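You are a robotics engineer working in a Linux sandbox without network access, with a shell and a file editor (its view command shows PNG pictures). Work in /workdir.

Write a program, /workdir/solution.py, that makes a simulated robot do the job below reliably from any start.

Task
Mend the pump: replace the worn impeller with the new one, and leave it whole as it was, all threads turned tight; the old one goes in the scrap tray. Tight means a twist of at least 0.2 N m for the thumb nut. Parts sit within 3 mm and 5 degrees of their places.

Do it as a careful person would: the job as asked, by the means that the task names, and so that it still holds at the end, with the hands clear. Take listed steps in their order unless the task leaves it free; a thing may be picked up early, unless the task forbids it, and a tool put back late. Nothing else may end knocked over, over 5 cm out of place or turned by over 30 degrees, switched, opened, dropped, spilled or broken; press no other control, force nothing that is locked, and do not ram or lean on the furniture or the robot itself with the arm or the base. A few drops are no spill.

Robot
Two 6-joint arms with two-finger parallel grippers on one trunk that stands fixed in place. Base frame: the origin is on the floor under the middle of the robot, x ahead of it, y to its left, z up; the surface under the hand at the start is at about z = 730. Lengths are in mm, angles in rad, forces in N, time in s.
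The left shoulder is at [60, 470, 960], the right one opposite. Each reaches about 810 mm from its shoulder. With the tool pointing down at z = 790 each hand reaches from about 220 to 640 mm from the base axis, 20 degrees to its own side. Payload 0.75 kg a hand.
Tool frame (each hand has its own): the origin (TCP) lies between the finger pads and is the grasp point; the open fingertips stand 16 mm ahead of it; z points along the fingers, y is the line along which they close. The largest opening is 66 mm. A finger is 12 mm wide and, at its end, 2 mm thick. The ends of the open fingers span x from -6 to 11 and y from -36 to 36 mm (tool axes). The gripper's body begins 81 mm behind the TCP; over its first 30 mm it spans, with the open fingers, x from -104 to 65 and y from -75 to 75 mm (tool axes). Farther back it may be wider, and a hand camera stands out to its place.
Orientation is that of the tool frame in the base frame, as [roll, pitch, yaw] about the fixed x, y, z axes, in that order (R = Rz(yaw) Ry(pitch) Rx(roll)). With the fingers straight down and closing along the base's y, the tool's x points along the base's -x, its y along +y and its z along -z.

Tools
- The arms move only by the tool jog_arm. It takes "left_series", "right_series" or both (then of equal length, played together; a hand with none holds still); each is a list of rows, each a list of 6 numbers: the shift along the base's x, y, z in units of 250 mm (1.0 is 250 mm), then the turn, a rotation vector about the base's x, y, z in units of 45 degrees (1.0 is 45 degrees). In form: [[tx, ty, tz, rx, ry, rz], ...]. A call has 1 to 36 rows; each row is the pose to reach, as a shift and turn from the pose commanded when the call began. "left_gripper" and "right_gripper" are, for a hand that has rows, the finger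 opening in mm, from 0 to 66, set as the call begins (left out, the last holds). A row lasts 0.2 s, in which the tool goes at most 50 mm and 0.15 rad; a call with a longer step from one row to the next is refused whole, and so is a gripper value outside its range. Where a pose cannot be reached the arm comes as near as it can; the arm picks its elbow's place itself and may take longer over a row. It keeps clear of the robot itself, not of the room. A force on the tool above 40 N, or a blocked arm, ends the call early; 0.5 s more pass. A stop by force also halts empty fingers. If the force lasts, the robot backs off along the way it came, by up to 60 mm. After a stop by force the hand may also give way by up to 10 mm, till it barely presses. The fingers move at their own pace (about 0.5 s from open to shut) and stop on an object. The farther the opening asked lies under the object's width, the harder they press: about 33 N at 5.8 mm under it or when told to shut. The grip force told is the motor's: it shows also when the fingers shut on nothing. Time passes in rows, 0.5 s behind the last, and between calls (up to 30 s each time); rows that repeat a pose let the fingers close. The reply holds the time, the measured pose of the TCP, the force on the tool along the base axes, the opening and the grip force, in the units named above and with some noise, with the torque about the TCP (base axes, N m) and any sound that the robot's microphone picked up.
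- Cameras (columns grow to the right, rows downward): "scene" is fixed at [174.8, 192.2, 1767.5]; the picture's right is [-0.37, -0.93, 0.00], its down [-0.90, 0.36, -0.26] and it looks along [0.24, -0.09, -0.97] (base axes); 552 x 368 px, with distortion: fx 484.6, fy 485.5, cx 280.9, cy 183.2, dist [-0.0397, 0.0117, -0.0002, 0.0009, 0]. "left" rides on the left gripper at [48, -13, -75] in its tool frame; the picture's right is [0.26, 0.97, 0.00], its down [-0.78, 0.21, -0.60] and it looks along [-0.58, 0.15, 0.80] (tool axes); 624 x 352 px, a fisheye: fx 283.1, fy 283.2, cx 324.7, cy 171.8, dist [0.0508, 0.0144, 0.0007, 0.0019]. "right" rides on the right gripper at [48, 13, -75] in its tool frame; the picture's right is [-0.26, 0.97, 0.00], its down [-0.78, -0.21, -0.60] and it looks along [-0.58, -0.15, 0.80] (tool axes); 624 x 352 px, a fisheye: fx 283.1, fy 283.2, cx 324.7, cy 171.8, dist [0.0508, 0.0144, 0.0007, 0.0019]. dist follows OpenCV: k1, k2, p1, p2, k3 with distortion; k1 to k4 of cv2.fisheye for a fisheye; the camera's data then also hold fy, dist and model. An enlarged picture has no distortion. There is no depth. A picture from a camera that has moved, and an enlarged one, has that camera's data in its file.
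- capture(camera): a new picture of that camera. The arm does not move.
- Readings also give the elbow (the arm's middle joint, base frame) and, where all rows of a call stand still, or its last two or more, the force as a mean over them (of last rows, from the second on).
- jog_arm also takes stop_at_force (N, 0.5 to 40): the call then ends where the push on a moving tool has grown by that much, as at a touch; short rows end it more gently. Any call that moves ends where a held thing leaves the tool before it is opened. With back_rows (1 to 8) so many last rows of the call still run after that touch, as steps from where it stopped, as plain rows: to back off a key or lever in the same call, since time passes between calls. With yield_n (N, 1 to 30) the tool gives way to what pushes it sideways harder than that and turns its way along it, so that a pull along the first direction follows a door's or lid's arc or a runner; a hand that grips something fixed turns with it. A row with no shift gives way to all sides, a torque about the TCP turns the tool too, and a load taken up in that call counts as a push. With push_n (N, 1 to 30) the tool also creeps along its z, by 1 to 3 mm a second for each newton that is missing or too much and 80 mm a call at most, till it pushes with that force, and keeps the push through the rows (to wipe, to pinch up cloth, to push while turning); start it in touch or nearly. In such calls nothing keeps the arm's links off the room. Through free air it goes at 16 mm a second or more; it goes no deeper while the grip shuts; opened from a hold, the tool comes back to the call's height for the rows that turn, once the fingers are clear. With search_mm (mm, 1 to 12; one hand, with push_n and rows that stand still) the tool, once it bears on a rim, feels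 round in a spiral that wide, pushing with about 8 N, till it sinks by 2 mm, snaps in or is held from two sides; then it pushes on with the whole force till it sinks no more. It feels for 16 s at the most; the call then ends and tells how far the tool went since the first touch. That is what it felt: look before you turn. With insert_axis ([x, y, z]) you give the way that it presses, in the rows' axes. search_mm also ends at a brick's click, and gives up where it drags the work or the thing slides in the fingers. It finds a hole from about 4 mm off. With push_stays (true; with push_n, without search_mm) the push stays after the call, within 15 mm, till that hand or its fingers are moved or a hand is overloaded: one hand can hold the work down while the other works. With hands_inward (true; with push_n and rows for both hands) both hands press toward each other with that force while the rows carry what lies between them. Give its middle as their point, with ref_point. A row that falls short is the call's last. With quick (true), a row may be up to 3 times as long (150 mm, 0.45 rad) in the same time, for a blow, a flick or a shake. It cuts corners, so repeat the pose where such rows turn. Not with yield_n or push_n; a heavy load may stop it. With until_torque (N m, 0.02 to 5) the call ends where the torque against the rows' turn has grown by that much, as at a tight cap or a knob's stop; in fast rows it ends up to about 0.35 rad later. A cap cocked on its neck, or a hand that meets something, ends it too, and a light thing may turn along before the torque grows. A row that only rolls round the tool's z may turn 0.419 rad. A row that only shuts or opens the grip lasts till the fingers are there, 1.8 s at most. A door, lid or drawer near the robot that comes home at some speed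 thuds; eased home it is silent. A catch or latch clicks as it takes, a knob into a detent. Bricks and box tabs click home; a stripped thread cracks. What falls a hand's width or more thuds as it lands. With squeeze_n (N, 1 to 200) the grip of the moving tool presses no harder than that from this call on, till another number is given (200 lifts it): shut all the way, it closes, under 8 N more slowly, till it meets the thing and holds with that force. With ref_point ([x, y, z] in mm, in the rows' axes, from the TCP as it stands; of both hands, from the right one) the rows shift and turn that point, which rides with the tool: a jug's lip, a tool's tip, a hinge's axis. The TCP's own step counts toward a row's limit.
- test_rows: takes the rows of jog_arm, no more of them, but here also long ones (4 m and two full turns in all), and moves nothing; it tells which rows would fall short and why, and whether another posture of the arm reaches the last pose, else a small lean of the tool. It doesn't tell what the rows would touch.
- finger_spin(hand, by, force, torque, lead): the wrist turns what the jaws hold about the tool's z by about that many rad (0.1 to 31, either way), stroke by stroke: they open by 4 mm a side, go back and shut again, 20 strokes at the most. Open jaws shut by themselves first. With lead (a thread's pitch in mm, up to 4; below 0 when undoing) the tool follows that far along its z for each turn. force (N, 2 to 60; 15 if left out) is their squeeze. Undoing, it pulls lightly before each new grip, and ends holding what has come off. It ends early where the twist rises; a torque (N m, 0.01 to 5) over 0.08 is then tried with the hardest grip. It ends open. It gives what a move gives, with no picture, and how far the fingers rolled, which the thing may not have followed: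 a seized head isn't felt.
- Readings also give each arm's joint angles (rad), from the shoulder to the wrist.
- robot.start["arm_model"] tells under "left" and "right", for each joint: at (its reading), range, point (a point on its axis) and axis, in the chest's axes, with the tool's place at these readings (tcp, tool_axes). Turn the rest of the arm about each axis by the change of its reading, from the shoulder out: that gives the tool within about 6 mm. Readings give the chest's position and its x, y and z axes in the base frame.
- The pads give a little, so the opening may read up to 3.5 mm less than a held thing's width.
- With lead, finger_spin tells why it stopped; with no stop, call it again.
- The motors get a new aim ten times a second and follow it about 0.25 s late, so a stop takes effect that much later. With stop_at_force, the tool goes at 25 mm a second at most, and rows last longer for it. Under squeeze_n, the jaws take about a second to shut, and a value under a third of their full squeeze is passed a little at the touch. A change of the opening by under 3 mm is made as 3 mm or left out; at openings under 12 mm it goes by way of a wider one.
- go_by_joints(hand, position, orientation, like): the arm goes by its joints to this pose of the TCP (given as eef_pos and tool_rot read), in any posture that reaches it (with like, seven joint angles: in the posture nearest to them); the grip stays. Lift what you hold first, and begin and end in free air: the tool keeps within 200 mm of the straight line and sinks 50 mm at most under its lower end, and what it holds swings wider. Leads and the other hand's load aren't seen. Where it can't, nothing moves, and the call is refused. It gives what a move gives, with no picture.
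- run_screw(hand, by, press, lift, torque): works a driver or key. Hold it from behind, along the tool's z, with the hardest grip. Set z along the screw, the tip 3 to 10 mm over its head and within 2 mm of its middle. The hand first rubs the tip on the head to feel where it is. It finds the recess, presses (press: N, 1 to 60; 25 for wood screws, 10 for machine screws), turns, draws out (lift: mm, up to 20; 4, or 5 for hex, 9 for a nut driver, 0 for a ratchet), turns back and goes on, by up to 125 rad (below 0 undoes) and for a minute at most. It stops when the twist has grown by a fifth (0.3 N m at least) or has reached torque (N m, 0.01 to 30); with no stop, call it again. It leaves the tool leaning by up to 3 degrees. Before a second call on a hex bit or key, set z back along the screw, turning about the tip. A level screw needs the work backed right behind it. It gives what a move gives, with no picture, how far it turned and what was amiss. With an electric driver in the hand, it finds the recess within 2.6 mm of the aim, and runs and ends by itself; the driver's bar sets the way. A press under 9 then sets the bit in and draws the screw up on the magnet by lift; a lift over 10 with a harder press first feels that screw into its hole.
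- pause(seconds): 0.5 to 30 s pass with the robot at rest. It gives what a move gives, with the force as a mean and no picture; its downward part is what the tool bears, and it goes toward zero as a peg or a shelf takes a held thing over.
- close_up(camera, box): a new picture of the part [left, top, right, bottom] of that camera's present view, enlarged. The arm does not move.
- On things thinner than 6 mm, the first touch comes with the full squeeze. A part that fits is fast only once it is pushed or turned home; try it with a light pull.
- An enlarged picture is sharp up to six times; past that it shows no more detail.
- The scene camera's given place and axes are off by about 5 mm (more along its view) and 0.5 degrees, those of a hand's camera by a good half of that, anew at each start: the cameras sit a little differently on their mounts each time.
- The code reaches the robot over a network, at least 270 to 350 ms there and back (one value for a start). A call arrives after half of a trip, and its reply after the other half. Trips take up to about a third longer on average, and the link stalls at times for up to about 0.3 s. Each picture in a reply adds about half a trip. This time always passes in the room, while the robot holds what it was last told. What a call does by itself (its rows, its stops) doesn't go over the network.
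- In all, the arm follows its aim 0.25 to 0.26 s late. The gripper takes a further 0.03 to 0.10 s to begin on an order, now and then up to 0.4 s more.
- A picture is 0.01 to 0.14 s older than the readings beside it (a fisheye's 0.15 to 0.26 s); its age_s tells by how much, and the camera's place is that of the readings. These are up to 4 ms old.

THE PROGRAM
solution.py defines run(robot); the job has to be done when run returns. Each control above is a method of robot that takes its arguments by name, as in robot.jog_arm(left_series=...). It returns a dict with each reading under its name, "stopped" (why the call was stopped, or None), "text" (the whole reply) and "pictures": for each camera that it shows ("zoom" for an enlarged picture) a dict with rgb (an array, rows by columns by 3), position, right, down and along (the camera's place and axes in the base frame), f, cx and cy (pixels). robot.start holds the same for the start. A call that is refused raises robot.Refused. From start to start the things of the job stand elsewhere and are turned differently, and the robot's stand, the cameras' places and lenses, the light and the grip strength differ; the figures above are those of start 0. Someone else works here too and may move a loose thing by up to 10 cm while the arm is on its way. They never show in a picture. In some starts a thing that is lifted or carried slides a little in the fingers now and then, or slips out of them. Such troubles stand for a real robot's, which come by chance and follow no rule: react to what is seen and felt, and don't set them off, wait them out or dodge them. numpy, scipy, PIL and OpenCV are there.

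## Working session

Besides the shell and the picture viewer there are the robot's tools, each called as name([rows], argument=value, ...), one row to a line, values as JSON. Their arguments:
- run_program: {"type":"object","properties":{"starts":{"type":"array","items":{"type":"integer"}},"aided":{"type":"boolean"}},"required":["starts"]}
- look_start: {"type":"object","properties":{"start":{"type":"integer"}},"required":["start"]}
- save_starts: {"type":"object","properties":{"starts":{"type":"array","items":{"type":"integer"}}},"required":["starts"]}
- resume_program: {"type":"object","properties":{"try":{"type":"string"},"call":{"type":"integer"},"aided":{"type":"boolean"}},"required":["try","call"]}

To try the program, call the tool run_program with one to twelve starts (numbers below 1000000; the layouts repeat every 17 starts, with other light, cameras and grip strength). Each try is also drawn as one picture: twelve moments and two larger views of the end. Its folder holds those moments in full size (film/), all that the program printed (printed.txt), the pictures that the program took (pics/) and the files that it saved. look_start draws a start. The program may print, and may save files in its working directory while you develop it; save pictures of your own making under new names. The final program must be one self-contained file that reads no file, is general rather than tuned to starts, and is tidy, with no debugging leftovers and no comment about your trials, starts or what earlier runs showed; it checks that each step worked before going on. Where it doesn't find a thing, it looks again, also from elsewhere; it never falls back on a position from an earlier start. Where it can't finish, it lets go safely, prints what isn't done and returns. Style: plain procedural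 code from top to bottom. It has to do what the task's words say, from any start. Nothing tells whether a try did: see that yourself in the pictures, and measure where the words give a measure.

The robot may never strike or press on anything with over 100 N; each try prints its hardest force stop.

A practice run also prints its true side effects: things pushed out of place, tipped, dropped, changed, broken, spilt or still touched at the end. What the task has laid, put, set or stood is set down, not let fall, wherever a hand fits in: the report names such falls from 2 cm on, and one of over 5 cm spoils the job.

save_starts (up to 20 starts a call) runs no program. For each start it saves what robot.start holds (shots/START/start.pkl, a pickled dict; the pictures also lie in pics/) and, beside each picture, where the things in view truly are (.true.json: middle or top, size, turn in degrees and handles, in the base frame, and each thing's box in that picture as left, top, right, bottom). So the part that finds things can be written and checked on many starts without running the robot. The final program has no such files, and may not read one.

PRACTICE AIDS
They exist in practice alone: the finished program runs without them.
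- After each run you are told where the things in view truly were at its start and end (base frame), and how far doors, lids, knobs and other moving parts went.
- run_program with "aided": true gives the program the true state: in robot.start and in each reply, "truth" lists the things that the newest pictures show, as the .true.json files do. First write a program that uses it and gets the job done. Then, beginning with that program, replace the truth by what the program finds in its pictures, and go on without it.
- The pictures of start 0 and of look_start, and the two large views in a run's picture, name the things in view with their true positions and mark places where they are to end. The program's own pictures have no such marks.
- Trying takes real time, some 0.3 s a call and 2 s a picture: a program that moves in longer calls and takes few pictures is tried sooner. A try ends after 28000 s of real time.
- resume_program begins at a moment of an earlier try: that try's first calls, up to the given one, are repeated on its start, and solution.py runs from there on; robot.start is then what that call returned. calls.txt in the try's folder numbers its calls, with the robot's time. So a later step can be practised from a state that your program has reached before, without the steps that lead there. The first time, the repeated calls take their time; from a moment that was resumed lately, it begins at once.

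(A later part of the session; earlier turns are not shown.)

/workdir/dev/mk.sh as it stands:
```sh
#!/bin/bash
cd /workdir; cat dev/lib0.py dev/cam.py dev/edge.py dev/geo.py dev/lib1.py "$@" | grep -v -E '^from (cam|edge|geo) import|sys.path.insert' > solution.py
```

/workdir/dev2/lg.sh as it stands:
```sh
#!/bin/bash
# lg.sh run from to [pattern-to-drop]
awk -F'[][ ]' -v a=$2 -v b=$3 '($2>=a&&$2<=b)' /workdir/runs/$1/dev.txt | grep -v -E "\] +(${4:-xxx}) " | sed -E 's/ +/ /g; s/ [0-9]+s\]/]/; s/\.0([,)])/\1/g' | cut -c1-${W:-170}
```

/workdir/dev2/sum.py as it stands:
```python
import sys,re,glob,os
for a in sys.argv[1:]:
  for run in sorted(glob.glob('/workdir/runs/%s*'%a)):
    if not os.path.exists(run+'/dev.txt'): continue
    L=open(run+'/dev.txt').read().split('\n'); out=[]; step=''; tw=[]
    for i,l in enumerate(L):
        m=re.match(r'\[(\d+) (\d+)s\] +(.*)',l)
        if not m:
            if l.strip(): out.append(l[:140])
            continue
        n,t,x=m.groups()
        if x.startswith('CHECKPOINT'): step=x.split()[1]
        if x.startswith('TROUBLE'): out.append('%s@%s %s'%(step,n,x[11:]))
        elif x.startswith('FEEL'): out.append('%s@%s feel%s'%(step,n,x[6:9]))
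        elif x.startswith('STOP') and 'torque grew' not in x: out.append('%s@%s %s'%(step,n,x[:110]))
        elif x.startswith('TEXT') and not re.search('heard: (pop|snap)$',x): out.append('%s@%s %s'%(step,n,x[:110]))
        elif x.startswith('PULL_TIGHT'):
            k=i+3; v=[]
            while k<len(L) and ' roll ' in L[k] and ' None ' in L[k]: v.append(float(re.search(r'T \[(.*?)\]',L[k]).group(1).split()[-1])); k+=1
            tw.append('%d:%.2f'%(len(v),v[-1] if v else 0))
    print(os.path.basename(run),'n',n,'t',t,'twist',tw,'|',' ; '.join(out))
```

run_program(starts=[3,8,9,10,11,12], aided=true)

```text
start 3: the program ran to its end; ended at 1193 s after 535 calls; force stops 1, the hardest at 40 N; side effects: none; picture: runs/024_start3/film.png
truly, at the start (base frame, mm): new impeller middle [624.0, -146.0, 752.0], turned -8.0 degrees; pump cover middle [479.0, 130.0, 852.0], turned -90.0 degrees; inlet strainer middle [479.0, 130.0, 863.0], turned -90.0 degrees; thumb nut middle [479.0, 196.0, 858.0], turned -90.0 degrees; thumb nut middle [479.0, 64.0, 858.0], turned -90.0 degrees; scrap tray top [480.0, -37.0, 746.0], turned 93.0 degrees; coolant pump middle [486.0, 130.0, 802.0], turned -90.0 degrees; scrap tray middle [480.0, -37.0, 754.0], turned 93.0 degrees; pump board middle [459.0, 130.0, 742.0], turned -90.0 degrees
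truly, at the end (base frame, mm): pump cover middle [480.0, 129.0, 852.0], turned -90.0 degrees; inlet strainer middle [480.0, 129.0, 863.0], turned -89.0 degrees; thumb nut middle [480.0, 196.0, 858.0], turned -47.0 degrees; thumb nut middle [480.0, 64.0, 858.0], turned -38.0 degrees; worn impeller middle [481.0, -37.0, 757.0], turned -137.0 degrees; scrap tray top [479.0, -36.0, 746.0], turned 93.0 degrees
Trouble: the right arm fell short: stopped in row 5 (right hand): the force on the tool passed its limit at 40 N (the readings are from after the stop); the commanded pose is now the measured one.
The pump is mended.

start 8: the program ran to its end; ended at 1245 s after 560 calls; force stops 0; side effects: none; picture: runs/024_start8/film.png
truly, at the start (base frame, mm): new impeller middle [505.0, -166.0, 753.0], turned -71.0 degrees; pump cover middle [429.0, 130.0, 852.0], turned -90.0 degrees; inlet strainer middle [429.0, 130.0, 863.0], turned -90.0 degrees; thumb nut middle [429.0, 196.0, 858.0], turned -90.0 degrees; thumb nut middle [429.0, 64.0, 858.0], turned -90.0 degrees; scrap tray top [339.0, -140.0, 746.0], turned -90.0 degrees; scrap tray middle [339.0, -140.0, 754.0], turned -90.0 degrees; coolant pump middle [436.0, 130.0, 802.0], turned -90.0 degrees; pump board middle [409.0, 130.0, 742.0], turned -90.0 degrees
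truly, at the end (base frame, mm): pump cover middle [428.0, 131.0, 852.0], turned -90.0 degrees; inlet strainer middle [429.0, 131.0, 863.0], turned -90.0 degrees; thumb nut middle [429.0, 197.0, 858.0], turned -87.0 degrees; worn impeller middle [341.0, -140.0, 757.0], turned -108.0 degrees; scrap tray top [339.0, -140.0, 746.0], turned -90.0 degrees
Trouble: the worn impeller is not where it was.
The pump is mended.

start 9: the program ran to its end; ended at 1149 s after 520 calls; force stops 0; side effects: none; picture: runs/024_start9/film.png
truly, at the start (base frame, mm): new impeller middle [478.0, -239.0, 753.0], turned -119.0 degrees; pump cover middle [379.0, 80.0, 852.0], turned -90.0 degrees; inlet strainer middle [379.0, 80.0, 863.0], turned -90.0 degrees; thumb nut middle [379.0, 146.0, 858.0], turned -90.0 degrees; thumb nut middle [379.0, 14.0, 858.0], turned -90.0 degrees; scrap tray top [457.0, -76.0, 746.0], turned -179.0 degrees; coolant pump middle [386.0, 80.0, 802.0], turned -90.0 degrees; pump board middle [359.0, 80.0, 742.0], turned -90.0 degrees; scrap tray middle [457.0, -76.0, 754.0], turned -179.0 degrees; leaflet middle [670.0, 64.0, 863.0], turned -99.0 degrees
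truly, at the end (base frame, mm): pump cover middle [380.0, 80.0, 852.0], turned -90.0 degrees; inlet strainer middle [380.0, 79.0, 863.0], turned -90.0 degrees; thumb nut middle [379.0, 146.0, 858.0], turned -87.0 degrees; thumb nut middle [380.0, 14.0, 858.0], turned -138.0 degrees; worn impeller middle [459.0, -76.0, 757.0], turned -107.0 degrees; scrap tray top [457.0, -76.0, 746.0], turned -179.0 degrees
The pump is mended.

start 10: the program ran to its end; ended at 1246 s after 550 calls; force stops 0; side effects: none; picture: runs/024_start10/film.png
truly, at the start (base frame, mm): new impeller middle [553.0, -243.0, 753.0], turned 10.0 degrees; pump cover middle [479.0, 80.0, 852.0], turned -90.0 degrees; inlet strainer middle [479.0, 80.0, 863.0], turned -90.0 degrees; thumb nut middle [479.0, 146.0, 858.0], turned -90.0 degrees; thumb nut middle [479.0, 14.0, 858.0], turned -90.0 degrees; scrap tray top [389.0, -190.0, 746.0], turned -90.0 degrees; coolant pump middle [486.0, 80.0, 802.0], turned -90.0 degrees; pump board middle [459.0, 80.0, 742.0], turned -90.0 degrees; scrap tray middle [389.0, -190.0, 754.0], turned -90.0 degrees
truly, at the end (base frame, mm): pump cover middle [479.0, 80.0, 852.0], turned -90.0 degrees; inlet strainer middle [478.0, 82.0, 863.0], turned -90.0 degrees; thumb nut middle [479.0, 147.0, 858.0], turned -86.0 degrees; thumb nut middle [479.0, 15.0, 858.0], turned 30.0 degrees; worn impeller middle [390.0, -191.0, 757.0], turned -164.0 degrees; scrap tray top [389.0, -190.0, 746.0], turned -90.0 degrees
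Trouble: the cover stuck on its way down.
The pump is mended.

start 11: the program ran to its end; ended at 1147 s after 520 calls; force stops 0; side effects: none; picture: runs/024_start11/film.png
truly, at the start (base frame, mm): new impeller middle [476.0, -158.0, 753.0], turned -29.0 degrees; pump cover middle [429.0, 130.0, 852.0], turned -90.0 degrees; inlet strainer middle [429.0, 130.0, 863.0], turned -90.0 degrees; thumb nut middle [429.0, 196.0, 858.0], turned -90.0 degrees; thumb nut middle [429.0, 64.0, 858.0], turned -90.0 degrees; scrap tray top [339.0, -140.0, 746.0], turned -90.0 degrees; scrap tray middle [339.0, -140.0, 754.0], turned -90.0 degrees; coolant pump middle [436.0, 130.0, 802.0], turned -90.0 degrees; pump board middle [409.0, 130.0, 742.0], turned -90.0 degrees
truly, at the end (base frame, mm): pump cover middle [430.0, 130.0, 852.0], turned -90.0 degrees; inlet strainer middle [430.0, 130.0, 863.0], turned -90.0 degrees; thumb nut middle [429.0, 197.0, 858.0], turned -26.0 degrees; thumb nut middle [430.0, 65.0, 858.0], turned -43.0 degrees; worn impeller middle [340.0, -140.0, 757.0], turned -104.0 degrees; scrap tray top [339.0, -140.0, 746.0], turned -90.0 degrees
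The pump is mended.

start 12: the program ran to its end; ended at 1146 s after 490 calls; force stops 0; side effects: none; picture: runs/024_start12/film.png
truly, at the start (base frame, mm): new impeller middle [415.0, 36.0, 753.0], turned 177.0 degrees; pump cover middle [429.0, 180.0, 852.0], turned -90.0 degrees; inlet strainer middle [429.0, 180.0, 863.0], turned -90.0 degrees; thumb nut middle [429.0, 246.0, 858.0], turned -90.0 degrees; thumb nut middle [429.0, 114.0, 858.0], turned -90.0 degrees; scrap tray top [430.0, -117.0, 746.0], turned 40.0 degrees; coolant pump middle [436.0, 180.0, 802.0], turned -90.0 degrees; pump board middle [409.0, 180.0, 742.0], turned -90.0 degrees; scrap tray middle [430.0, -117.0, 754.0], turned 40.0 degrees
truly, at the end (base frame, mm): pump cover middle [428.0, 179.0, 852.0], turned -90.0 degrees; inlet strainer middle [428.0, 179.0, 863.0], turned -90.0 degrees; thumb nut middle [428.0, 246.0, 858.0], turned -34.0 degrees; thumb nut middle [428.0, 114.0, 858.0], turned -91.0 degrees; worn impeller middle [430.0, -116.0, 757.0], turned -114.0 degrees; scrap tray top [430.0, -117.0, 746.0], turned 40.0 degrees
The pump is mended.
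```

```bash
cd /workdir; python3 dev2/sum.py 024
```

```text
024_start10 n 550 t 1245 twist ['9:0.33', '11:0.38'] | 09@335 insert the cover stuck on its way down ; 11@423 feel1.0
024_start11 n 520 t 1147 twist ['12:0.36', '10:0.34'] | 11@394 feel1.0 ; 11@395 feel1.5
024_start12 n 490 t 1146 twist ['11:0.39', '9:0.41'] | 08@286 feel1.0 ; 11@368 feel1.0
024_start3 n 535 t 1192 twist ['12:0.37', '10:0.36'] | 07@254 STOP stopped in row 5 (right hand): the force on the tool passed its limit at 40 N (the readings are from afte ; 07@255 park the right arm fell short: stopped in row 5 (right hand): the force on the tool passed its limit at 40 N (the readings are from after the stop); the commanded pose is now the measured one ; 11@412 feel1.0 ; 12@484 feel1.0
024_start8 n 560 t 1245 twist ['8:0.34', '12:0.38'] | 06@243 pick the worn impeller is not where it was
024_start9 n 520 t 1149 twist ['13:0.41', '9:0.35'] | 10@363 feel1.0 ; 10@364 feel1.5 ; 12@467 feel1.0 ; 12@468 feel1.5 ; 12@469 feel2.0
```

```bash
cd /workdir && dev2/lg.sh 024_start3 236 272 "settle" | awk '!/ fit / || !seen[$1]++' | cut -c1-160; echo; dev2/lg.sh 024_start10 322 340 "xx" | cut -c1-160
```

```text
[236] move right (472.8 -30.1 789.1 | h 24.2 tilt 4.1 2) off [ 0.68 0.44 3.71 0.25 -0.26 -0.07] F [5.1 5.4 0.7] T [0. 0.06 0.01] w 33.1 0
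[237] move right (472.8 -30.1 819.1 | h 24.2 tilt 4.1 2) off [ 0.53 -0.19 2.73 0.34 -0.4 -0.03] F [4.5 5. 0.6] T [-0.14 0.06 -0.05] w 65.9 0
[238] fit 54 worn impeller share 0.73 n 103 (476.6 -29.0 745.7 | h -59.1 tilt -0.0 -0) moved [ 0.6 0.21 0.32 0.01 -0.02 -2.51] [(482, -37, 757, -137, 0)]
[239] move right (474.1 -30.6 871.4 | h 47.1 tilt 0.0 0) off [-0.66 -0.07 1.84 2.15 -2.14 0.01] F [3. 4.5 0.1] T [-0.12 0.05 -0.04] w 65.9 0
[240] fit 55 scrap tray share 0.65 n 120 (474.0 -30.1 740.7 | h -86.7 tilt 0.0 0) moved [-0.09 0.51 -0.73 -0. 0. 0.07] [(480, -37, 754, 93, 0)]
[240] CHECKPOINT 07 call 240
[240] INSTALL new impeller
[240] PARK right new impeller
[240] PICK right new impeller
[241] move right (473.3 -30.9 924.0 | h 47.1 tilt 2.1 2) off [ 0.11 0.05 9.14 2.84 -2.56 0.11] F [-3.5 -3.4 -0.6] T [ 0.11 -0.02 -0.02] w 65.9 0
[242] move right (618.0 -140.4 924.0 | h 7.9 tilt 15.4 2.1) off [-0.87 -1.23 -2.6 1.81 -3.02 0.06] F [4.6 2.9 0.4] T [-0.11 0.09 -0.01] w 65.9 0
[243] move right (618.0 -140.4 812.4 | h 7.9 tilt 15.4 2.1) off [ 0.19 -0.25 -0.96 -0.11 0.05 -0.19] F [7.5 4.4 0.6] T [ 0. 0.12 -0.02] w 65.9 0
[244] fit 56 new impeller share 0.72 n 93 (617.6 -134.8 743.8 | h -0.7 tilt 15.7 -0.1) moved [ 1.76 5.2 1.81 0.15 -0.23 -0.03] [(624, -146, 752, -8, 17)]
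[245] move right (619.5 -135.3 788.1 | h 8.2 tilt 16.5 2.4) off [-0.31 -0.96 -1.43 -0.02 0.05 -0.22] F [ 7.8 5.4 -0.3] T [-0.05 0.16 0.02] w 33.1 0
[246] move right (619.5 -135.3 772.1 | h 8.2 tilt 16.5 2.4) off [ 1.23 0.11 2.74 0.21 -0.45 -0.05] F [7.5 4.7 1.2] T [0.01 0.17 0. ] w 33.1 0
[251] fingers 0 F [-7.1 -4.6 0.3] T [ 0.11 -0.14 0.03] w 18.2 33
[252] move right (618.6 -134.8 790.0 | h 8.0 tilt 17.0 3.2) off [-0.58 -0.27 -1.27 -0.24 0.26 0.1 ] F [-5.6 -4. -2.3] T [ 0.02 -0.08 0.02] w 18.1 32
[253] move right (618.0 -135.1 924.0 | h 8.1 tilt 16.7 3) off [-2.06 2.24 6.93 1.95 -2.8 0.05] F [-2.9 -2.3 -1.2] T [-0.02 0.02 0. ] w 18.1 33
[254] STOP stopped in row 5 (right hand): the force on the tool passed its limit at 40 N (the readings are from after the stop); the commanded pose is now the m
[255] TROUBLE in park the right arm fell short: stopped in row 5 (right hand): the force on the tool passed its limit at 40 N (the readings are from after the s
[255] RECOVER
[256] move right (572.1 -123.3 856.5 | h 15.9 tilt 13.4 2.6) off [-2.6 -0.3 -6.64 -0.28 0.64 0.17] F [-2.8 -2. -4. ] T [ 0.07 -0.11 0.04] w 18.1 33
[257] move right (569.5 -123.6 924.0 | h 16.1 tilt 12.8 2.4) off [-1.67 0.07 -8.51 -0.31 0.65 0.28] F [ 8. 5.5 -0.4] T [-0.06 0.12 0.01] w 18.1 33
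[257] INSTALL new impeller
[257] PARK right new impeller
[258] move right (567.8 -123.6 924.0 | h 16.4 tilt 12.1 2.1) off [-1.9 -0.44 -3.18 -0.15 0.5 -0.06] F [-1.7 -1.1 -2.7] T [ 0. -0.04 0.01] w 18.1 33
[259] move right (337.5 6.9 924.0 | h 61.3 tilt 16.8 26.6) off [ 1.53 -0.5 -1.38 -0.23 0.15 -0.03] F [-0.3 0.1 -2.9] T [ 0.11 -0.04 -0.06] w 18.1 33
[260] move right (337.5 6.9 802.2 | h 61.3 tilt 16.8 26.6) off [-0.79 -0.78 -1.71 -0.32 0.12 0.03] F [ 1.1 1.3 -2.8] T [-0.14 0.11 -0.03] w 18.1 33
[260] SET_DOWN right
[260] CHECK_GRASP right
[261] fit 57 new impeller share 0.61 n 78 (341.5 13.3 766.4 | h 51.4 tilt -0.2 0.4) moved [ 0.3 1.34 -3.93 -0.01 -0.14 0.01] [(348, 6, 778, 38, 4)]
[262] move right (337.9 6.0 803.4 | h 60.4 tilt 14.5 24.7) off [-1.17 -0.68 -2.04 -0.49 0.09 0.36] F [-0.5 0.4 -3.9] T [ 0.02 0.04 -0.03] w 18.1 33
[263] move right (337.9 6.0 794.4 | h 60.4 tilt 14.5 24.7) off [ 1.04 -1.27 -0.92 -0.08 0. -0.17] F [ 2.5 3.4 -3.7] T [-0.16 0.09 0.01] w 18.1 33
[264] move right (337.9 6.0 785.4 | h 60.4 tilt 14.5 24.7) off [-0.17 0.3 0.07 -0.15 0.22 0.33] F [ 0.5 0.1 -2. ] T [-0.12 0.04 0.03] w 18.1 33
[265] move right (337.9 6.0 774.4 | h 60.4 tilt 14.5 24.7) off [ 0.91 1.02 1.87 0.05 -0.24 0.12] F [-1.4 -3.5 -1.2] T [ 0.2 -0.03 -0.01] w 18.1 34
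[266] fingers 33 F [-0.3 -0.6 -0.4] T [-0.1 0.01 0. ] w 33.1 0
[267] move right (338.1 7.6 788.6 | h 60.5 tilt 14.4 24.9) off [ 0.72 0.77 2.88 0.15 -0.32 0.17] F [0.5 0.4 0.6] T [-0.12 0.06 -0.01] w 33.1 0
[268] move right (338.1 7.6 818.6 | h 60.5 tilt 14.4 24.9) off [ 1.13 1.23 3.76 0.31 -0.27 -0.17] F [0.8 1. 0.3] T [-0.02 0.05 0. ] w 65.9 0
[269] fit 59 new impeller share 0.84 n 88 (342.2 13.8 741.8 | h 48.0 tilt 0.0 0) moved [-0.79 -0.28 -0.23 -0.01 0. -3.56] [(349, 6, 753, 38, 0)]
[270] move right (339.1 8.6 924.0 | h 60.3 tilt 14.8 25) off [-1.31 0.38 3.79 0.28 0.12 0.12] F [-0.7 -1.4 -0.8] T [-0.08 0.05 -0.05] w 65.9 0
[271] move right (330.0 -600.0 1009.9 | h -25.8 tilt 0.0 0) off [ 0.36 -0.14 0.03 -0.16 0.01 0.09] F [-2.1 0.7 -2.7] T [-0.02 -0.16 -0.01] w 65.9 0
[272] move left (473.2 137.8 1010.6 | h -39.2 tilt 0.0 0) off [ 0.94 0.12 -0.01 -0.09 -0.08 0.11] F [ 0.2 -1.6 0. ] T [ 0.01 0.04 -0.02] w 65.9 0

[322] fingers 0 F [0.6 0.2 0.4] T [-0.04 0.19 -0.05] w 42.0 33
[323] move left (530.1 379.5 785.3 | h -43.3 tilt 0.1 -0.1) off [-2.15 0.37 -4.42 0.04 0.49 0.02] F [ 3.5 -1. -2.8] T [ 0.05 0.13 -0.02] w 42.0 33
[323] INSERT left
[324] move left (527.9 379.9 924.0 | h -43.3 tilt -0.4 -0) off [-0.18 0.14 -4.14 0.07 0.51 0.07] F [ 3.3 -1.2 -1.8] T [ 0.07 0.16 -0.01] w 42.0 33
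[325] move left (475.1 75.2 924.0 | h -43.1 tilt 0.1 -0.1) off [ 0.57 0.57 -4.94 0.44 0.32 0.02] F [ 6.6 -5.3 -0.5] T [0.13 0.12 0. ] w 42.0 33
[326] move left (475.1 75.2 903.4 | h -43.1 tilt 0.1 -0.1) off [-1.12 0.82 -6.81 0.55 0.53 -0.03] F [ 4.6 -5. -0.7] T [ 0.1 0.03 -0.01] w 42.0 33
[327] fit 79 pump share 0.95 n 20 (475.8 75.0 742.0 | h -0.3 tilt 0.0 -0) moved [ 0.58 -0.2 0.03 0. 0.01 0. ] [(486, 80, 802, -90, 0)]
[327] CHECK_GRASP left
[328] fit 80 cover share 0.85 n 108 (474.3 76.5 869.4 | h -0.3 tilt 0.2 -0.3) moved [ 0.49 0.07 -0.27 -0.18 -0.39 0.01] [(478, 81, 881, -90, 1)]
[328] fit 81 cover share 0.85 n 106 (474.5 76.5 869.1 | h -0.3 tilt -0.4 -0.5) moved [ 0.64 0.04 -0.55 0.02 -1.02 0.07] [(478, 81, 881, -90, 1)]
[329] move left (474.8 75.1 891.6 | h -43.1 tilt -0.3 0.1) off [-0.25 0.9 -4.16 0.26 0.01 -0.03] F [ 0. 0.3 -3.4] T [-0.06 -0.12 -0.03] w 42.0 33
[333] settle 4 off [-0.86 0.42 -2.17 0.08 0.16 0.04] trim [-0.18 -5.04 -0.76 1.32 1.78 0.41]
[334] move left (474.8 75.1 884.6 | h -43.1 tilt -0.3 0.1) off [ 0.06 -0.01 1.57 -0.13 -0.11 -0.03] F [-0.2 -0.8 -1.7] T [0.09 0.08 0. ] w 42.0 33
[335] move left (474.9 75.1 875.6 | h -43.1 tilt -0.3 0.1) off [ 1.82 -1.15 5.83 -0.57 -0.64 -0.02] F [ 8.1 -8.5 5. ] T [ 0.38 0.05 -0.01] w 42.0 32
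[335] TROUBLE in insert the cover stuck on its way down
[335] RECOVER
[336] move left (476.7 73.9 901.5 | h -43.1 tilt 0.3 -0.5) off [-0.75 -0.07 -1.12 0.1 0.21 -0.08] F [ 0.2 -0.7 -2.4] T [ 0.06 0.04 -0.02] w 42.0 33
[337] move left (476.0 73.9 924.0 | h -43.2 tilt 0.1 -0.4) off [ 0.06 -0.12 1.42 -0.04 0.04 -0.11] F [-2.5 2.7 -3.7] T [-0.1 -0.09 -0.03] w 42.0 33
[337] INSTALL cover
[337] PARK left cover
[338] move left (548.2 319.7 925.4 | h -43.1 tilt -0.3 0.1) off [-0.74 -0.4 0.72 -0.02 -0.11 0.01] F [-0.9 -1.6 -2.7] T [-0.06 -0.13 -0.04] w 42.0 33
[339] move left (548.2 319.7 799.7 | h -43.1 tilt -0.3 0.1) off [ 0.93 -0.84 0.73 0.05 -0.04 -0.15] F [ 2. 0.1 -1.4] T [0.05 0.08 0.02] w 42.0 33
[339] SET_DOWN left
[339] CHECK_GRASP left
[340] fit 82 cover share 0.29 n 42 (550.4 317.4 774.3 | h -0.1 tilt 0.2 -0) moved [ 1.29 -1.75 1.41 0.12 0.21 0.4 ] [(549, 325, 784, -90, 12)]
[340] fit 83 cover share 0.77 n 103 (546.9 321.5 772.5 | h 0.5 tilt 7.9 -7.7) moved [-2.21 2.31 -0.35 7.91 7.82 0.94] [(549, 325, 784, -90, 12)]
```

```bash
cd /workdir && ls && wc -l src/p*.py && cat dev2/mk.sh dev2/full.py dev2/lg.sh
```

```text
dev
dev2
pics
runs
shots
solution.py
src
src_old1
src_old2
start0
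v.png
v2.png
   87 src/p1_geometry.py
   89 src/p2_solids.py
  176 src/p3_things.py
  164 src/p4_vision.py
  226 src/p5_arms.py
  257 src/p6_looking.py
  325 src/p7_handling.py
  145 src/p8_job.py
 1469 total
#!/bin/bash
cd /workdir; cat src/p*.py dev2/wrap.py "$@" > solution.py; python3 -c "import ast;ast.parse(open('/workdir/solution.py').read())"

run = dev_main(run)
#!/bin/bash
# lg.sh run from to [pattern-to-drop]
awk -F'[][ ]' -v a=$2 -v b=$3 '($2>=a&&$2<=b)' /workdir/runs/$1/dev.txt | grep -v -E "\] +(${4:-xxx}) " | sed -E 's/ +/ /g; s/ [0-9]+s\]/]/; s/\.0([,)])/\1/g' | cut -c1-${W:-170}
```

```bash
cd /workdir && cat src/p1*.py src/p2*.py src/p3*.py
```

```text
"""Mends the coolant pump: opens it, swaps the impeller, and builds it up again.

Lengths are in mm and angles in rad. A pose is a 4 x 4 matrix. Things are found by fitting
the edges of simple solid models to the pictures; the same fits calibrate each arm.
"""
from types import SimpleNamespace as Record

import cv2
import numpy as np
from scipy.optimize import least_squares
from scipy.spatial import ConvexHull, cKDTree

UP = np.array([0.0, 0.0, 1.0])


def altered(record, **changes):
    return Record(**{**vars(record), **changes})


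# ---------------------------------------------------------------- poses

def rotation(vector):
    return cv2.Rodrigues(np.array(vector, float))[0]


def rotation_vector(matrix):
    skew = np.array([matrix[2, 1] - matrix[1, 2], matrix[0, 2] - matrix[2, 0], matrix[1, 0] - matrix[0, 1]]) / 2
    return skew if np.trace(matrix) > 2.9999 else cv2.Rodrigues(np.array(matrix))[0].ravel()


def make_pose(position=(0, 0, 0), axes=np.eye(3)):
    pose = np.eye(4)
    pose[:3, :3], pose[:3, 3] = axes, position
    return pose


def upright(position, heading=0.0):
    return make_pose(position, rotation(heading * UP))


def heading_of(pose):
    return np.arctan2(pose[1, 0] - pose[0, 1], pose[0, 0] + pose[1, 1])


def tilt_of(pose):
    return np.arccos(min(pose[2, 2], 1.0))


def inverse(pose):
    return make_pose(-pose[:3, 3] @ pose[:3, :3], pose[:3, :3].T)


def carried(pose, points):
    return np.asarray(points, float) @ pose[:3, :3].T + pose[:3, 3]


def nudged(pose, change):
    """The pose shifted by change[:3] and turned about its own origin by change[3:]."""
    return make_pose(pose[:3, 3] + change[:3], rotation(change[3:]) @ pose[:3, :3])


def raised(pose, height):
    return make_pose(pose[:3, 3] + height * UP, pose[:3, :3])


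def difference(goal, pose):
    """The change that nudges pose into goal."""
    return np.r_[goal[:3, 3] - pose[:3, 3], rotation_vector(goal[:3, :3] @ pose[:3, :3].T)]


def length(vectors):
    return np.linalg.norm(vectors, axis=-1)


def unit(vectors):
    return vectors / (length(vectors)[..., None] + 1e-12)


def wrapped(angle):
    return (angle + np.pi) % (2 * np.pi) - np.pi


def circle(radius, count, first=0.0):
    angles = first + np.arange(count) * 2 * np.pi / count
    return radius * np.c_[np.cos(angles), np.sin(angles)]


# ---------------------------------------------------------------- solids and rays

def tube(radius, low, high, colour, hole=0.0, at=(0, 0), edges=True, shade=0.6):
    """An upright tube or disc; shade says how bright its flank looks beside its top."""
    return Record(planes=None, radius=radius, low=low, high=high, hole=hole, at=np.array(at, float),
                  colour=colour, edges=edges, shade=shade)


def hull(points, colour=None):
    """A convex solid. One without a colour only hides what lies behind it."""
    planes = np.unique(ConvexHull(points).equations.round(5), axis=0)
    return Record(planes=planes, colour=colour, edges=False, shade=0.6)


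def box(x, y, z, colour=None, edges=True):
    solid = hull([(a, b, c) for a in x for b in y for c in z], colour)
    solid.corners = np.array([(x[0], y[0]), (x[1], y[0]), (x[1], y[1]), (x[0], y[1])], float)
    solid.low, solid.high, solid.edges = z[0], z[1], edges and colour is not None
    return solid


def first_hit(solid, eye, rays):
    """How far each ray goes till it meets the solid, and whether it meets a level face."""
    with np.errstate(all="ignore"):
        if solid.planes is not None:
            slope = rays @ solid.planes[:, :3].T
            reach = -(solid.planes[:, :3] @ eye + solid.planes[:, 3]) / slope
            entries = np.where(slope < 0, reach, -np.inf)
            enter, leave = entries.max(1), np.where(slope >= 0, reach, np.inf).min(1)
            level = np.abs(solid.planes[entries.argmax(1), 2]) > 0.9
        else:
            offset = eye[:2] - solid.at
            square, along = (rays[:, :2] ** 2).sum(1), rays[:, :2] @ offset
            outer, inner = (np.sqrt(along ** 2 - square * (offset @ offset - radius ** 2))
                            for radius in (solid.radius, solid.hole))
            faces = np.array([solid.low - eye[2], solid.high - eye[2]])[:, None] / rays[:, 2]
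            enter = np.maximum(faces.min(0), (-along - outer) / square)
            leave = np.minimum(faces.max(0), (-along + outer) / square)
            enter = np.where(np.abs(enter * square + along) < inner, (-along + inner) / square, enter)
            level = enter == faces.min(0)
        return np.where((enter < leave) & (enter > 0), enter, np.inf), level


def cast(things, eye, rays):
    """The distance and the expected colour along each ray; NaN where the colour is unknown."""
    nearest, colours = np.full(len(rays), np.inf), np.full((len(rays), 3), np.nan)
    for thing in things:
        local_eye, local_rays = carried(inverse(thing.pose), eye), rays @ thing.pose[:3, :3]
        for solid in thing.solids:
            distance, level = first_hit(solid, local_eye, local_rays)
            closer = distance < nearest
            nearest[closer] = distance[closer]
            colours[closer] = np.outer(np.where(level[closer], 1.0, solid.shade), solid.colour or [np.nan] * 3)
    return nearest, colours


def line_points(start, end, count):
    """Rows of a point on the line and the line's direction."""
    start, end = np.array(start, float), np.array(end, float)
    points = start + np.outer((np.arange(count) + 0.5) / count, end - start)
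    return np.c_[points, np.tile(unit(end - start), (count, 1))]


def outline(solids, eye):
    """Rows of point and direction on all edges of the solids, and on their flanks as seen from the eye."""
    rows = []
    for solid in (solid for solid in solids if solid.edges):
        if solid.planes is not None:
            for start, end in zip(solid.corners, np.roll(solid.corners, -1, 0)):
                count = int(np.clip(length(end - start) / 3, 2, 30))
                rows += [line_points([*start, z], [*end, z], count) for z in (solid.low, solid.high)]
            continue
        rims = [(solid.radius, solid.high), (solid.hole, solid.high)]
        if solid.high - solid.low > 0.5:
            rims += [(solid.radius, solid.low), (solid.hole, solid.low)]
        for radius, z in rims:
            if radius:
                ring = circle(1, 4 if radius < 2.5 else 20 if radius < 7 else 40 if radius < 22 else 72)
                level = np.ones(len(ring))
                rows.append(np.c_[solid.at + radius * ring, z * level, -ring[:, 1], ring[:, 0], 0 * level])
        view = eye[:2] - solid.at
        if length(view) > 1.05 * solid.radius and solid.high - solid.low > 5:
            for side in (1, -1):
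                angle = np.arctan2(view[1], view[0]) + side * np.arccos(solid.radius / length(view))
                flank = solid.at + circle(solid.radius, 1, angle)[0]
                rows.append(line_points([*flank, solid.low], [*flank, solid.high], 6))
    return np.vstack(rows)


# ---------------------------------------------------------------- the things of the job

WOOD, GREEN, BRASS, GREY = (205, 175, 125), (45, 85, 68), (215, 160, 45), (180, 178, 180)
DARK, STEEL, MESH, RED = (55, 53, 55), (225, 222, 218), (150, 148, 142), (165, 40, 38)
BROWN, SHADED_BRASS, BLUE = (105, 68, 45), (120, 88, 28), (88, 108, 135)
TABLE_TOP, BOARD_TOP = 730.0, 742.0
BOARD_ENDS = np.array([(-180, 140), (-400, 400)])
STUD_SPACING = 66.0
STUD_TOP = 120.0
SHAFT_TOP = 108.0
NUT_TIGHT, NUT_FREE = 108.0, 114.0


def make_thing(name, solids, radius, face, headings=1, shiny=False):
    """A thing's origin is the middle of its foot, and face the height of what shows most from above.

    headings says at how many turns, within half a circle, it has to be looked for.
    """
    return Record(name=name, solids=solids, radius=radius, face=face, headings=headings, shiny=shiny,
                  pose=None, seat=None, seated=False)


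def make_part(thing, seat, entry, width, pinch, seated=True):
    """A part of the pump: its foot meets its guide at the height entry; it is gripped at the height pinch."""
    return altered(thing, seat=make_pose(seat), seated=seated, entry=entry, width=width, pinch=pinch)


def make_pump():
    solids = [box((-59.6, 59.6), (-79.5, 79.5), (0, 8.3), GREEN), tube(50, 8, 75, GREEN, edges=False),
              tube(55.8, 74, 98, GREEN, 46.2), tube(46.2, 74, 76, GREY, edges=False), tube(4, 76, SHAFT_TOP, STEEL),
              box((-68, -30), (-27, 27), (18, 62)), box((30, 82), (-44, -16), (74, 102)),
              box((55, 65), (-245, -235), (0, 16))]
    for side in (1, -1):
        solids += [box((-12, 12), (side * 50, side * 78), (84, 98), GREEN, False),
                   tube(3, 98, STUD_TOP - 0.4, STEEL, at=(0, side * STUD_SPACING))]
        for end in (1, -1):
            solids += [tube(4.7, 8.3, 11.8, STEEL, at=(end * 48, side * 68)),
                       box((end * 43, end * 68), (side * 80.5, side * 88), (0, 12)),
                       box((end * 60.5, end * 68), (side * 62, side * 88), (0, 12))]
    return make_thing("pump", solids, 75, 110, 8)


def make_impeller(name, colour, seated):
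    solids = [tube(40, 0, 3, colour, 4.5), tube(10, 3, 22, colour, 4.5)]
    return make_part(make_thing(name, solids, 44, 5), (0, 0, 78), SHAFT_TOP, 20, 18.5, seated)


def make_cap():
    solids = [tube(9.05, 0, 12, STEEL), tube(7, 13.9, 14, STEEL)]
    return make_part(make_thing("hub cap", solids, 12, 12, shiny=True), (0, 0, 100), SHAFT_TOP, 18, 8)


def make_cover():
    solids = [tube(55.9, 0, 5.8, GREY, 15.1), tube(21.8, 5.8, 24, GREY, 15.1)]
    for side in (1, -1):
        solids += [box((-10.9, 10.9), (side * 53, side * 77.8), (0, 5.8), GREY)]
    return make_part(make_thing("cover", solids, 62, 6, 12), (0, 0, 98), STUD_TOP, 44, 16)


def make_strainer():
    solids = [tube(26.9, 4, 32.7, DARK), tube(25.6, 4, 34, DARK, edges=False),
              box((-10.9, 10.9), (-77.8, 77.8), (0, 4), DARK)]
    for spot in [(0, 0), *circle(7, 6, np.radians(30)), *circle(13.5, 12), *circle(20, 18, np.radians(10))]:
        solids.append(tube(2.04, 34, 34.1, MESH, at=spot))
    return make_part(make_thing("strainer", solids, 58, 20, 12), (0, 0, 104), STUD_TOP, 54, 20)


def make_nut(name, side):
    solids = [tube(12.75, 6.6, 15.5, BRASS, shade=0.9), tube(7, 0, 7, BRASS, edges=False), tube(3.4, 15.5, 16, SHADED_BRASS)]
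    return make_part(make_thing(name, solids, 15, 16), (0, side * STUD_SPACING, NUT_TIGHT), STUD_TOP, 26, 11.5)


def make_tray():
    solids = [box((-58, 58), (-53, 53), (0, 4), RED, False)]
    for side in (1, -1):
        for x, y in (((-57, 57), (side * 56, side * 60)), ((side * 61, side * 65), (-52, 52))):
            solids += [box(x, y, (23, 25), RED), box(np.multiply(x, 0.95), np.multiply(y, 0.95), (0, 23), RED)]
    for solid in solids:
        solid.shade = 0.9
    return make_thing("scrap tray", solids, 75, 20, 8)


def make_fingers(width):
    solids = []
    for side in (1, -1):
        corners = [(-4, -1, 18), (11, -1, 18), (-4, 4, 18), (11, 4, 18), (-32, 4, -70), (28, 4, -70),
                   (-32, 36, -50), (28, 36, -50), (-32, 50, -80), (40, 50, -80), (40, 50, -45)]
        solids.append(hull([(x, side * (width / 2 + y), z) for x, y, z in corners]))
    return make_thing("fingers", solids, 0, 0)


def finger_edges(view, fingers, others):
    """The outline of the wide open fingers, which stand dark against what is behind them."""
    lines = [((9.1, 35.86, 14), (17.1, 53.06, -26), 14), ((-1.8, 33.15, 14), (-17.25, 37.45, -29), 14),
             ((7.15, 33, 16), (0.45, 33, 16), 8)]
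    rows = np.vstack([line_points(np.multiply(start, side), np.multiply(end, side), count)
                      for side in ((1, 1, 1), (1, -1, 1)) for start, end, count in lines])
    inside = np.c_[np.full(len(rows), 3), 37 * np.sign(rows[:, 1]), np.zeros(len(rows))]
    pixels, ahead, inside = (project(view, carried(fingers.pose, points))
                             for points in (rows[:, :3], rows[:, :3] + 0.1 * rows[:, 3:], inside))
    normals = unit(ahead - pixels) @ [[0, -1], [1, 0]]
    normals *= np.sign(((pixels - inside) * normals).sum(1))[:, None]
    return Record(points=rows[:, :3], normals=normals, steps=np.tile([1.0, 0, 0], (len(rows), 1)))


def make_ground(pump_pose):
    """The table and the board round the pump; while the pump's place is unknown, board everywhere."""
    wide, low = (-2000, 2000), TABLE_TOP - BOARD_TOP
    if pump_pose is None:
        return Record(solids=[box(wide, wide, (low - 1, low), WOOD, False)], pose=upright(BOARD_TOP * UP))
    return Record(solids=[box(wide, wide, (low - 1, low), BLUE, False), box(*BOARD_ENDS, (low, 0), WOOD, False)],
                  pose=pump_pose)


def ground_level(bench, thing, position):
    """The height at which the thing would stand at this position."""
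    if bench.pump.pose is None or thing.name == "pump":
        return BOARD_TOP
    place = carried(inverse(bench.pump.pose), position)[:2]
    return TABLE_TOP if length(place - np.clip(place, *BOARD_ENDS.T)) > 0.7 * thing.radius else BOARD_TOP


def make_bench(robot):
    """The arms and all things of the job, as they are before it."""
    bench = Record(robot=robot, left=make_arm(robot, "left"), right=make_arm(robot, "right"), ground=make_ground(None),
                   pump=make_pump(), tray=make_tray(), cap=make_cap(), cover=make_cover(), strainer=make_strainer(),
                   worn=make_impeller("worn impeller", BROWN, True), new=make_impeller("new impeller", BRASS, False),
                   nuts=[make_nut("right thumb nut", -1), make_nut("left thumb nut", 1)])
    bench.arm, bench.missing = bench.left, None
    bench.parts = [bench.worn, bench.new, bench.cap, bench.cover, bench.strainer, *bench.nuts]
    return bench


def shifted_solid(solid, offset):
    moved = altered(solid, low=solid.low + offset[2], high=solid.high + offset[2])
    if solid.planes is None:
        moved.at = solid.at + offset[:2]
    else:
        moved.corners = solid.corners + offset[:2]
        moved.planes = np.c_[solid.planes[:, :3], solid.planes[:, 3] - solid.planes[:, :3] @ offset]
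    return moved


def assembly(bench, but=None):
    """The pump with the parts that now sit on it, as one thing."""
    solids = bench.pump.solids + [shifted_solid(solid, part.seat[:3, 3]) for part in bench.parts
                                  if part.seated and part is not but for solid in part.solids]
    return altered(bench.pump, solids=solids)


def others(bench, thing):
    """All things with a known place but this one."""
    loose = [other for other in [bench.tray, *bench.parts] if not other.seated]
    whole = [] if thing.name == "pump" else [assembly(bench, thing)]
    return [other for other in whole + loose if other.pose is not None and other.name != thing.name]


def put_pump(bench, pose):
    bench.pump.pose, bench.ground = pose, make_ground(pose)
    for part in bench.parts:
        if part.seated:
            part.pose = pose @ part.seat


def top_points(thing):
    """Points round the top of each of the thing's solids."""
    rows = []
    for solid in thing.solids:
        if solid.planes is None:
            ring = solid.at + circle(solid.radius, 2 + int(solid.radius / 2))
        else:
            ring = np.linspace(solid.corners, np.roll(solid.corners, 1, 0), 8, endpoint=False).reshape(-1, 2)
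        rows.append(np.c_[ring, np.full(len(ring), solid.high)])
    return carried(thing.pose, np.vstack(rows))
```

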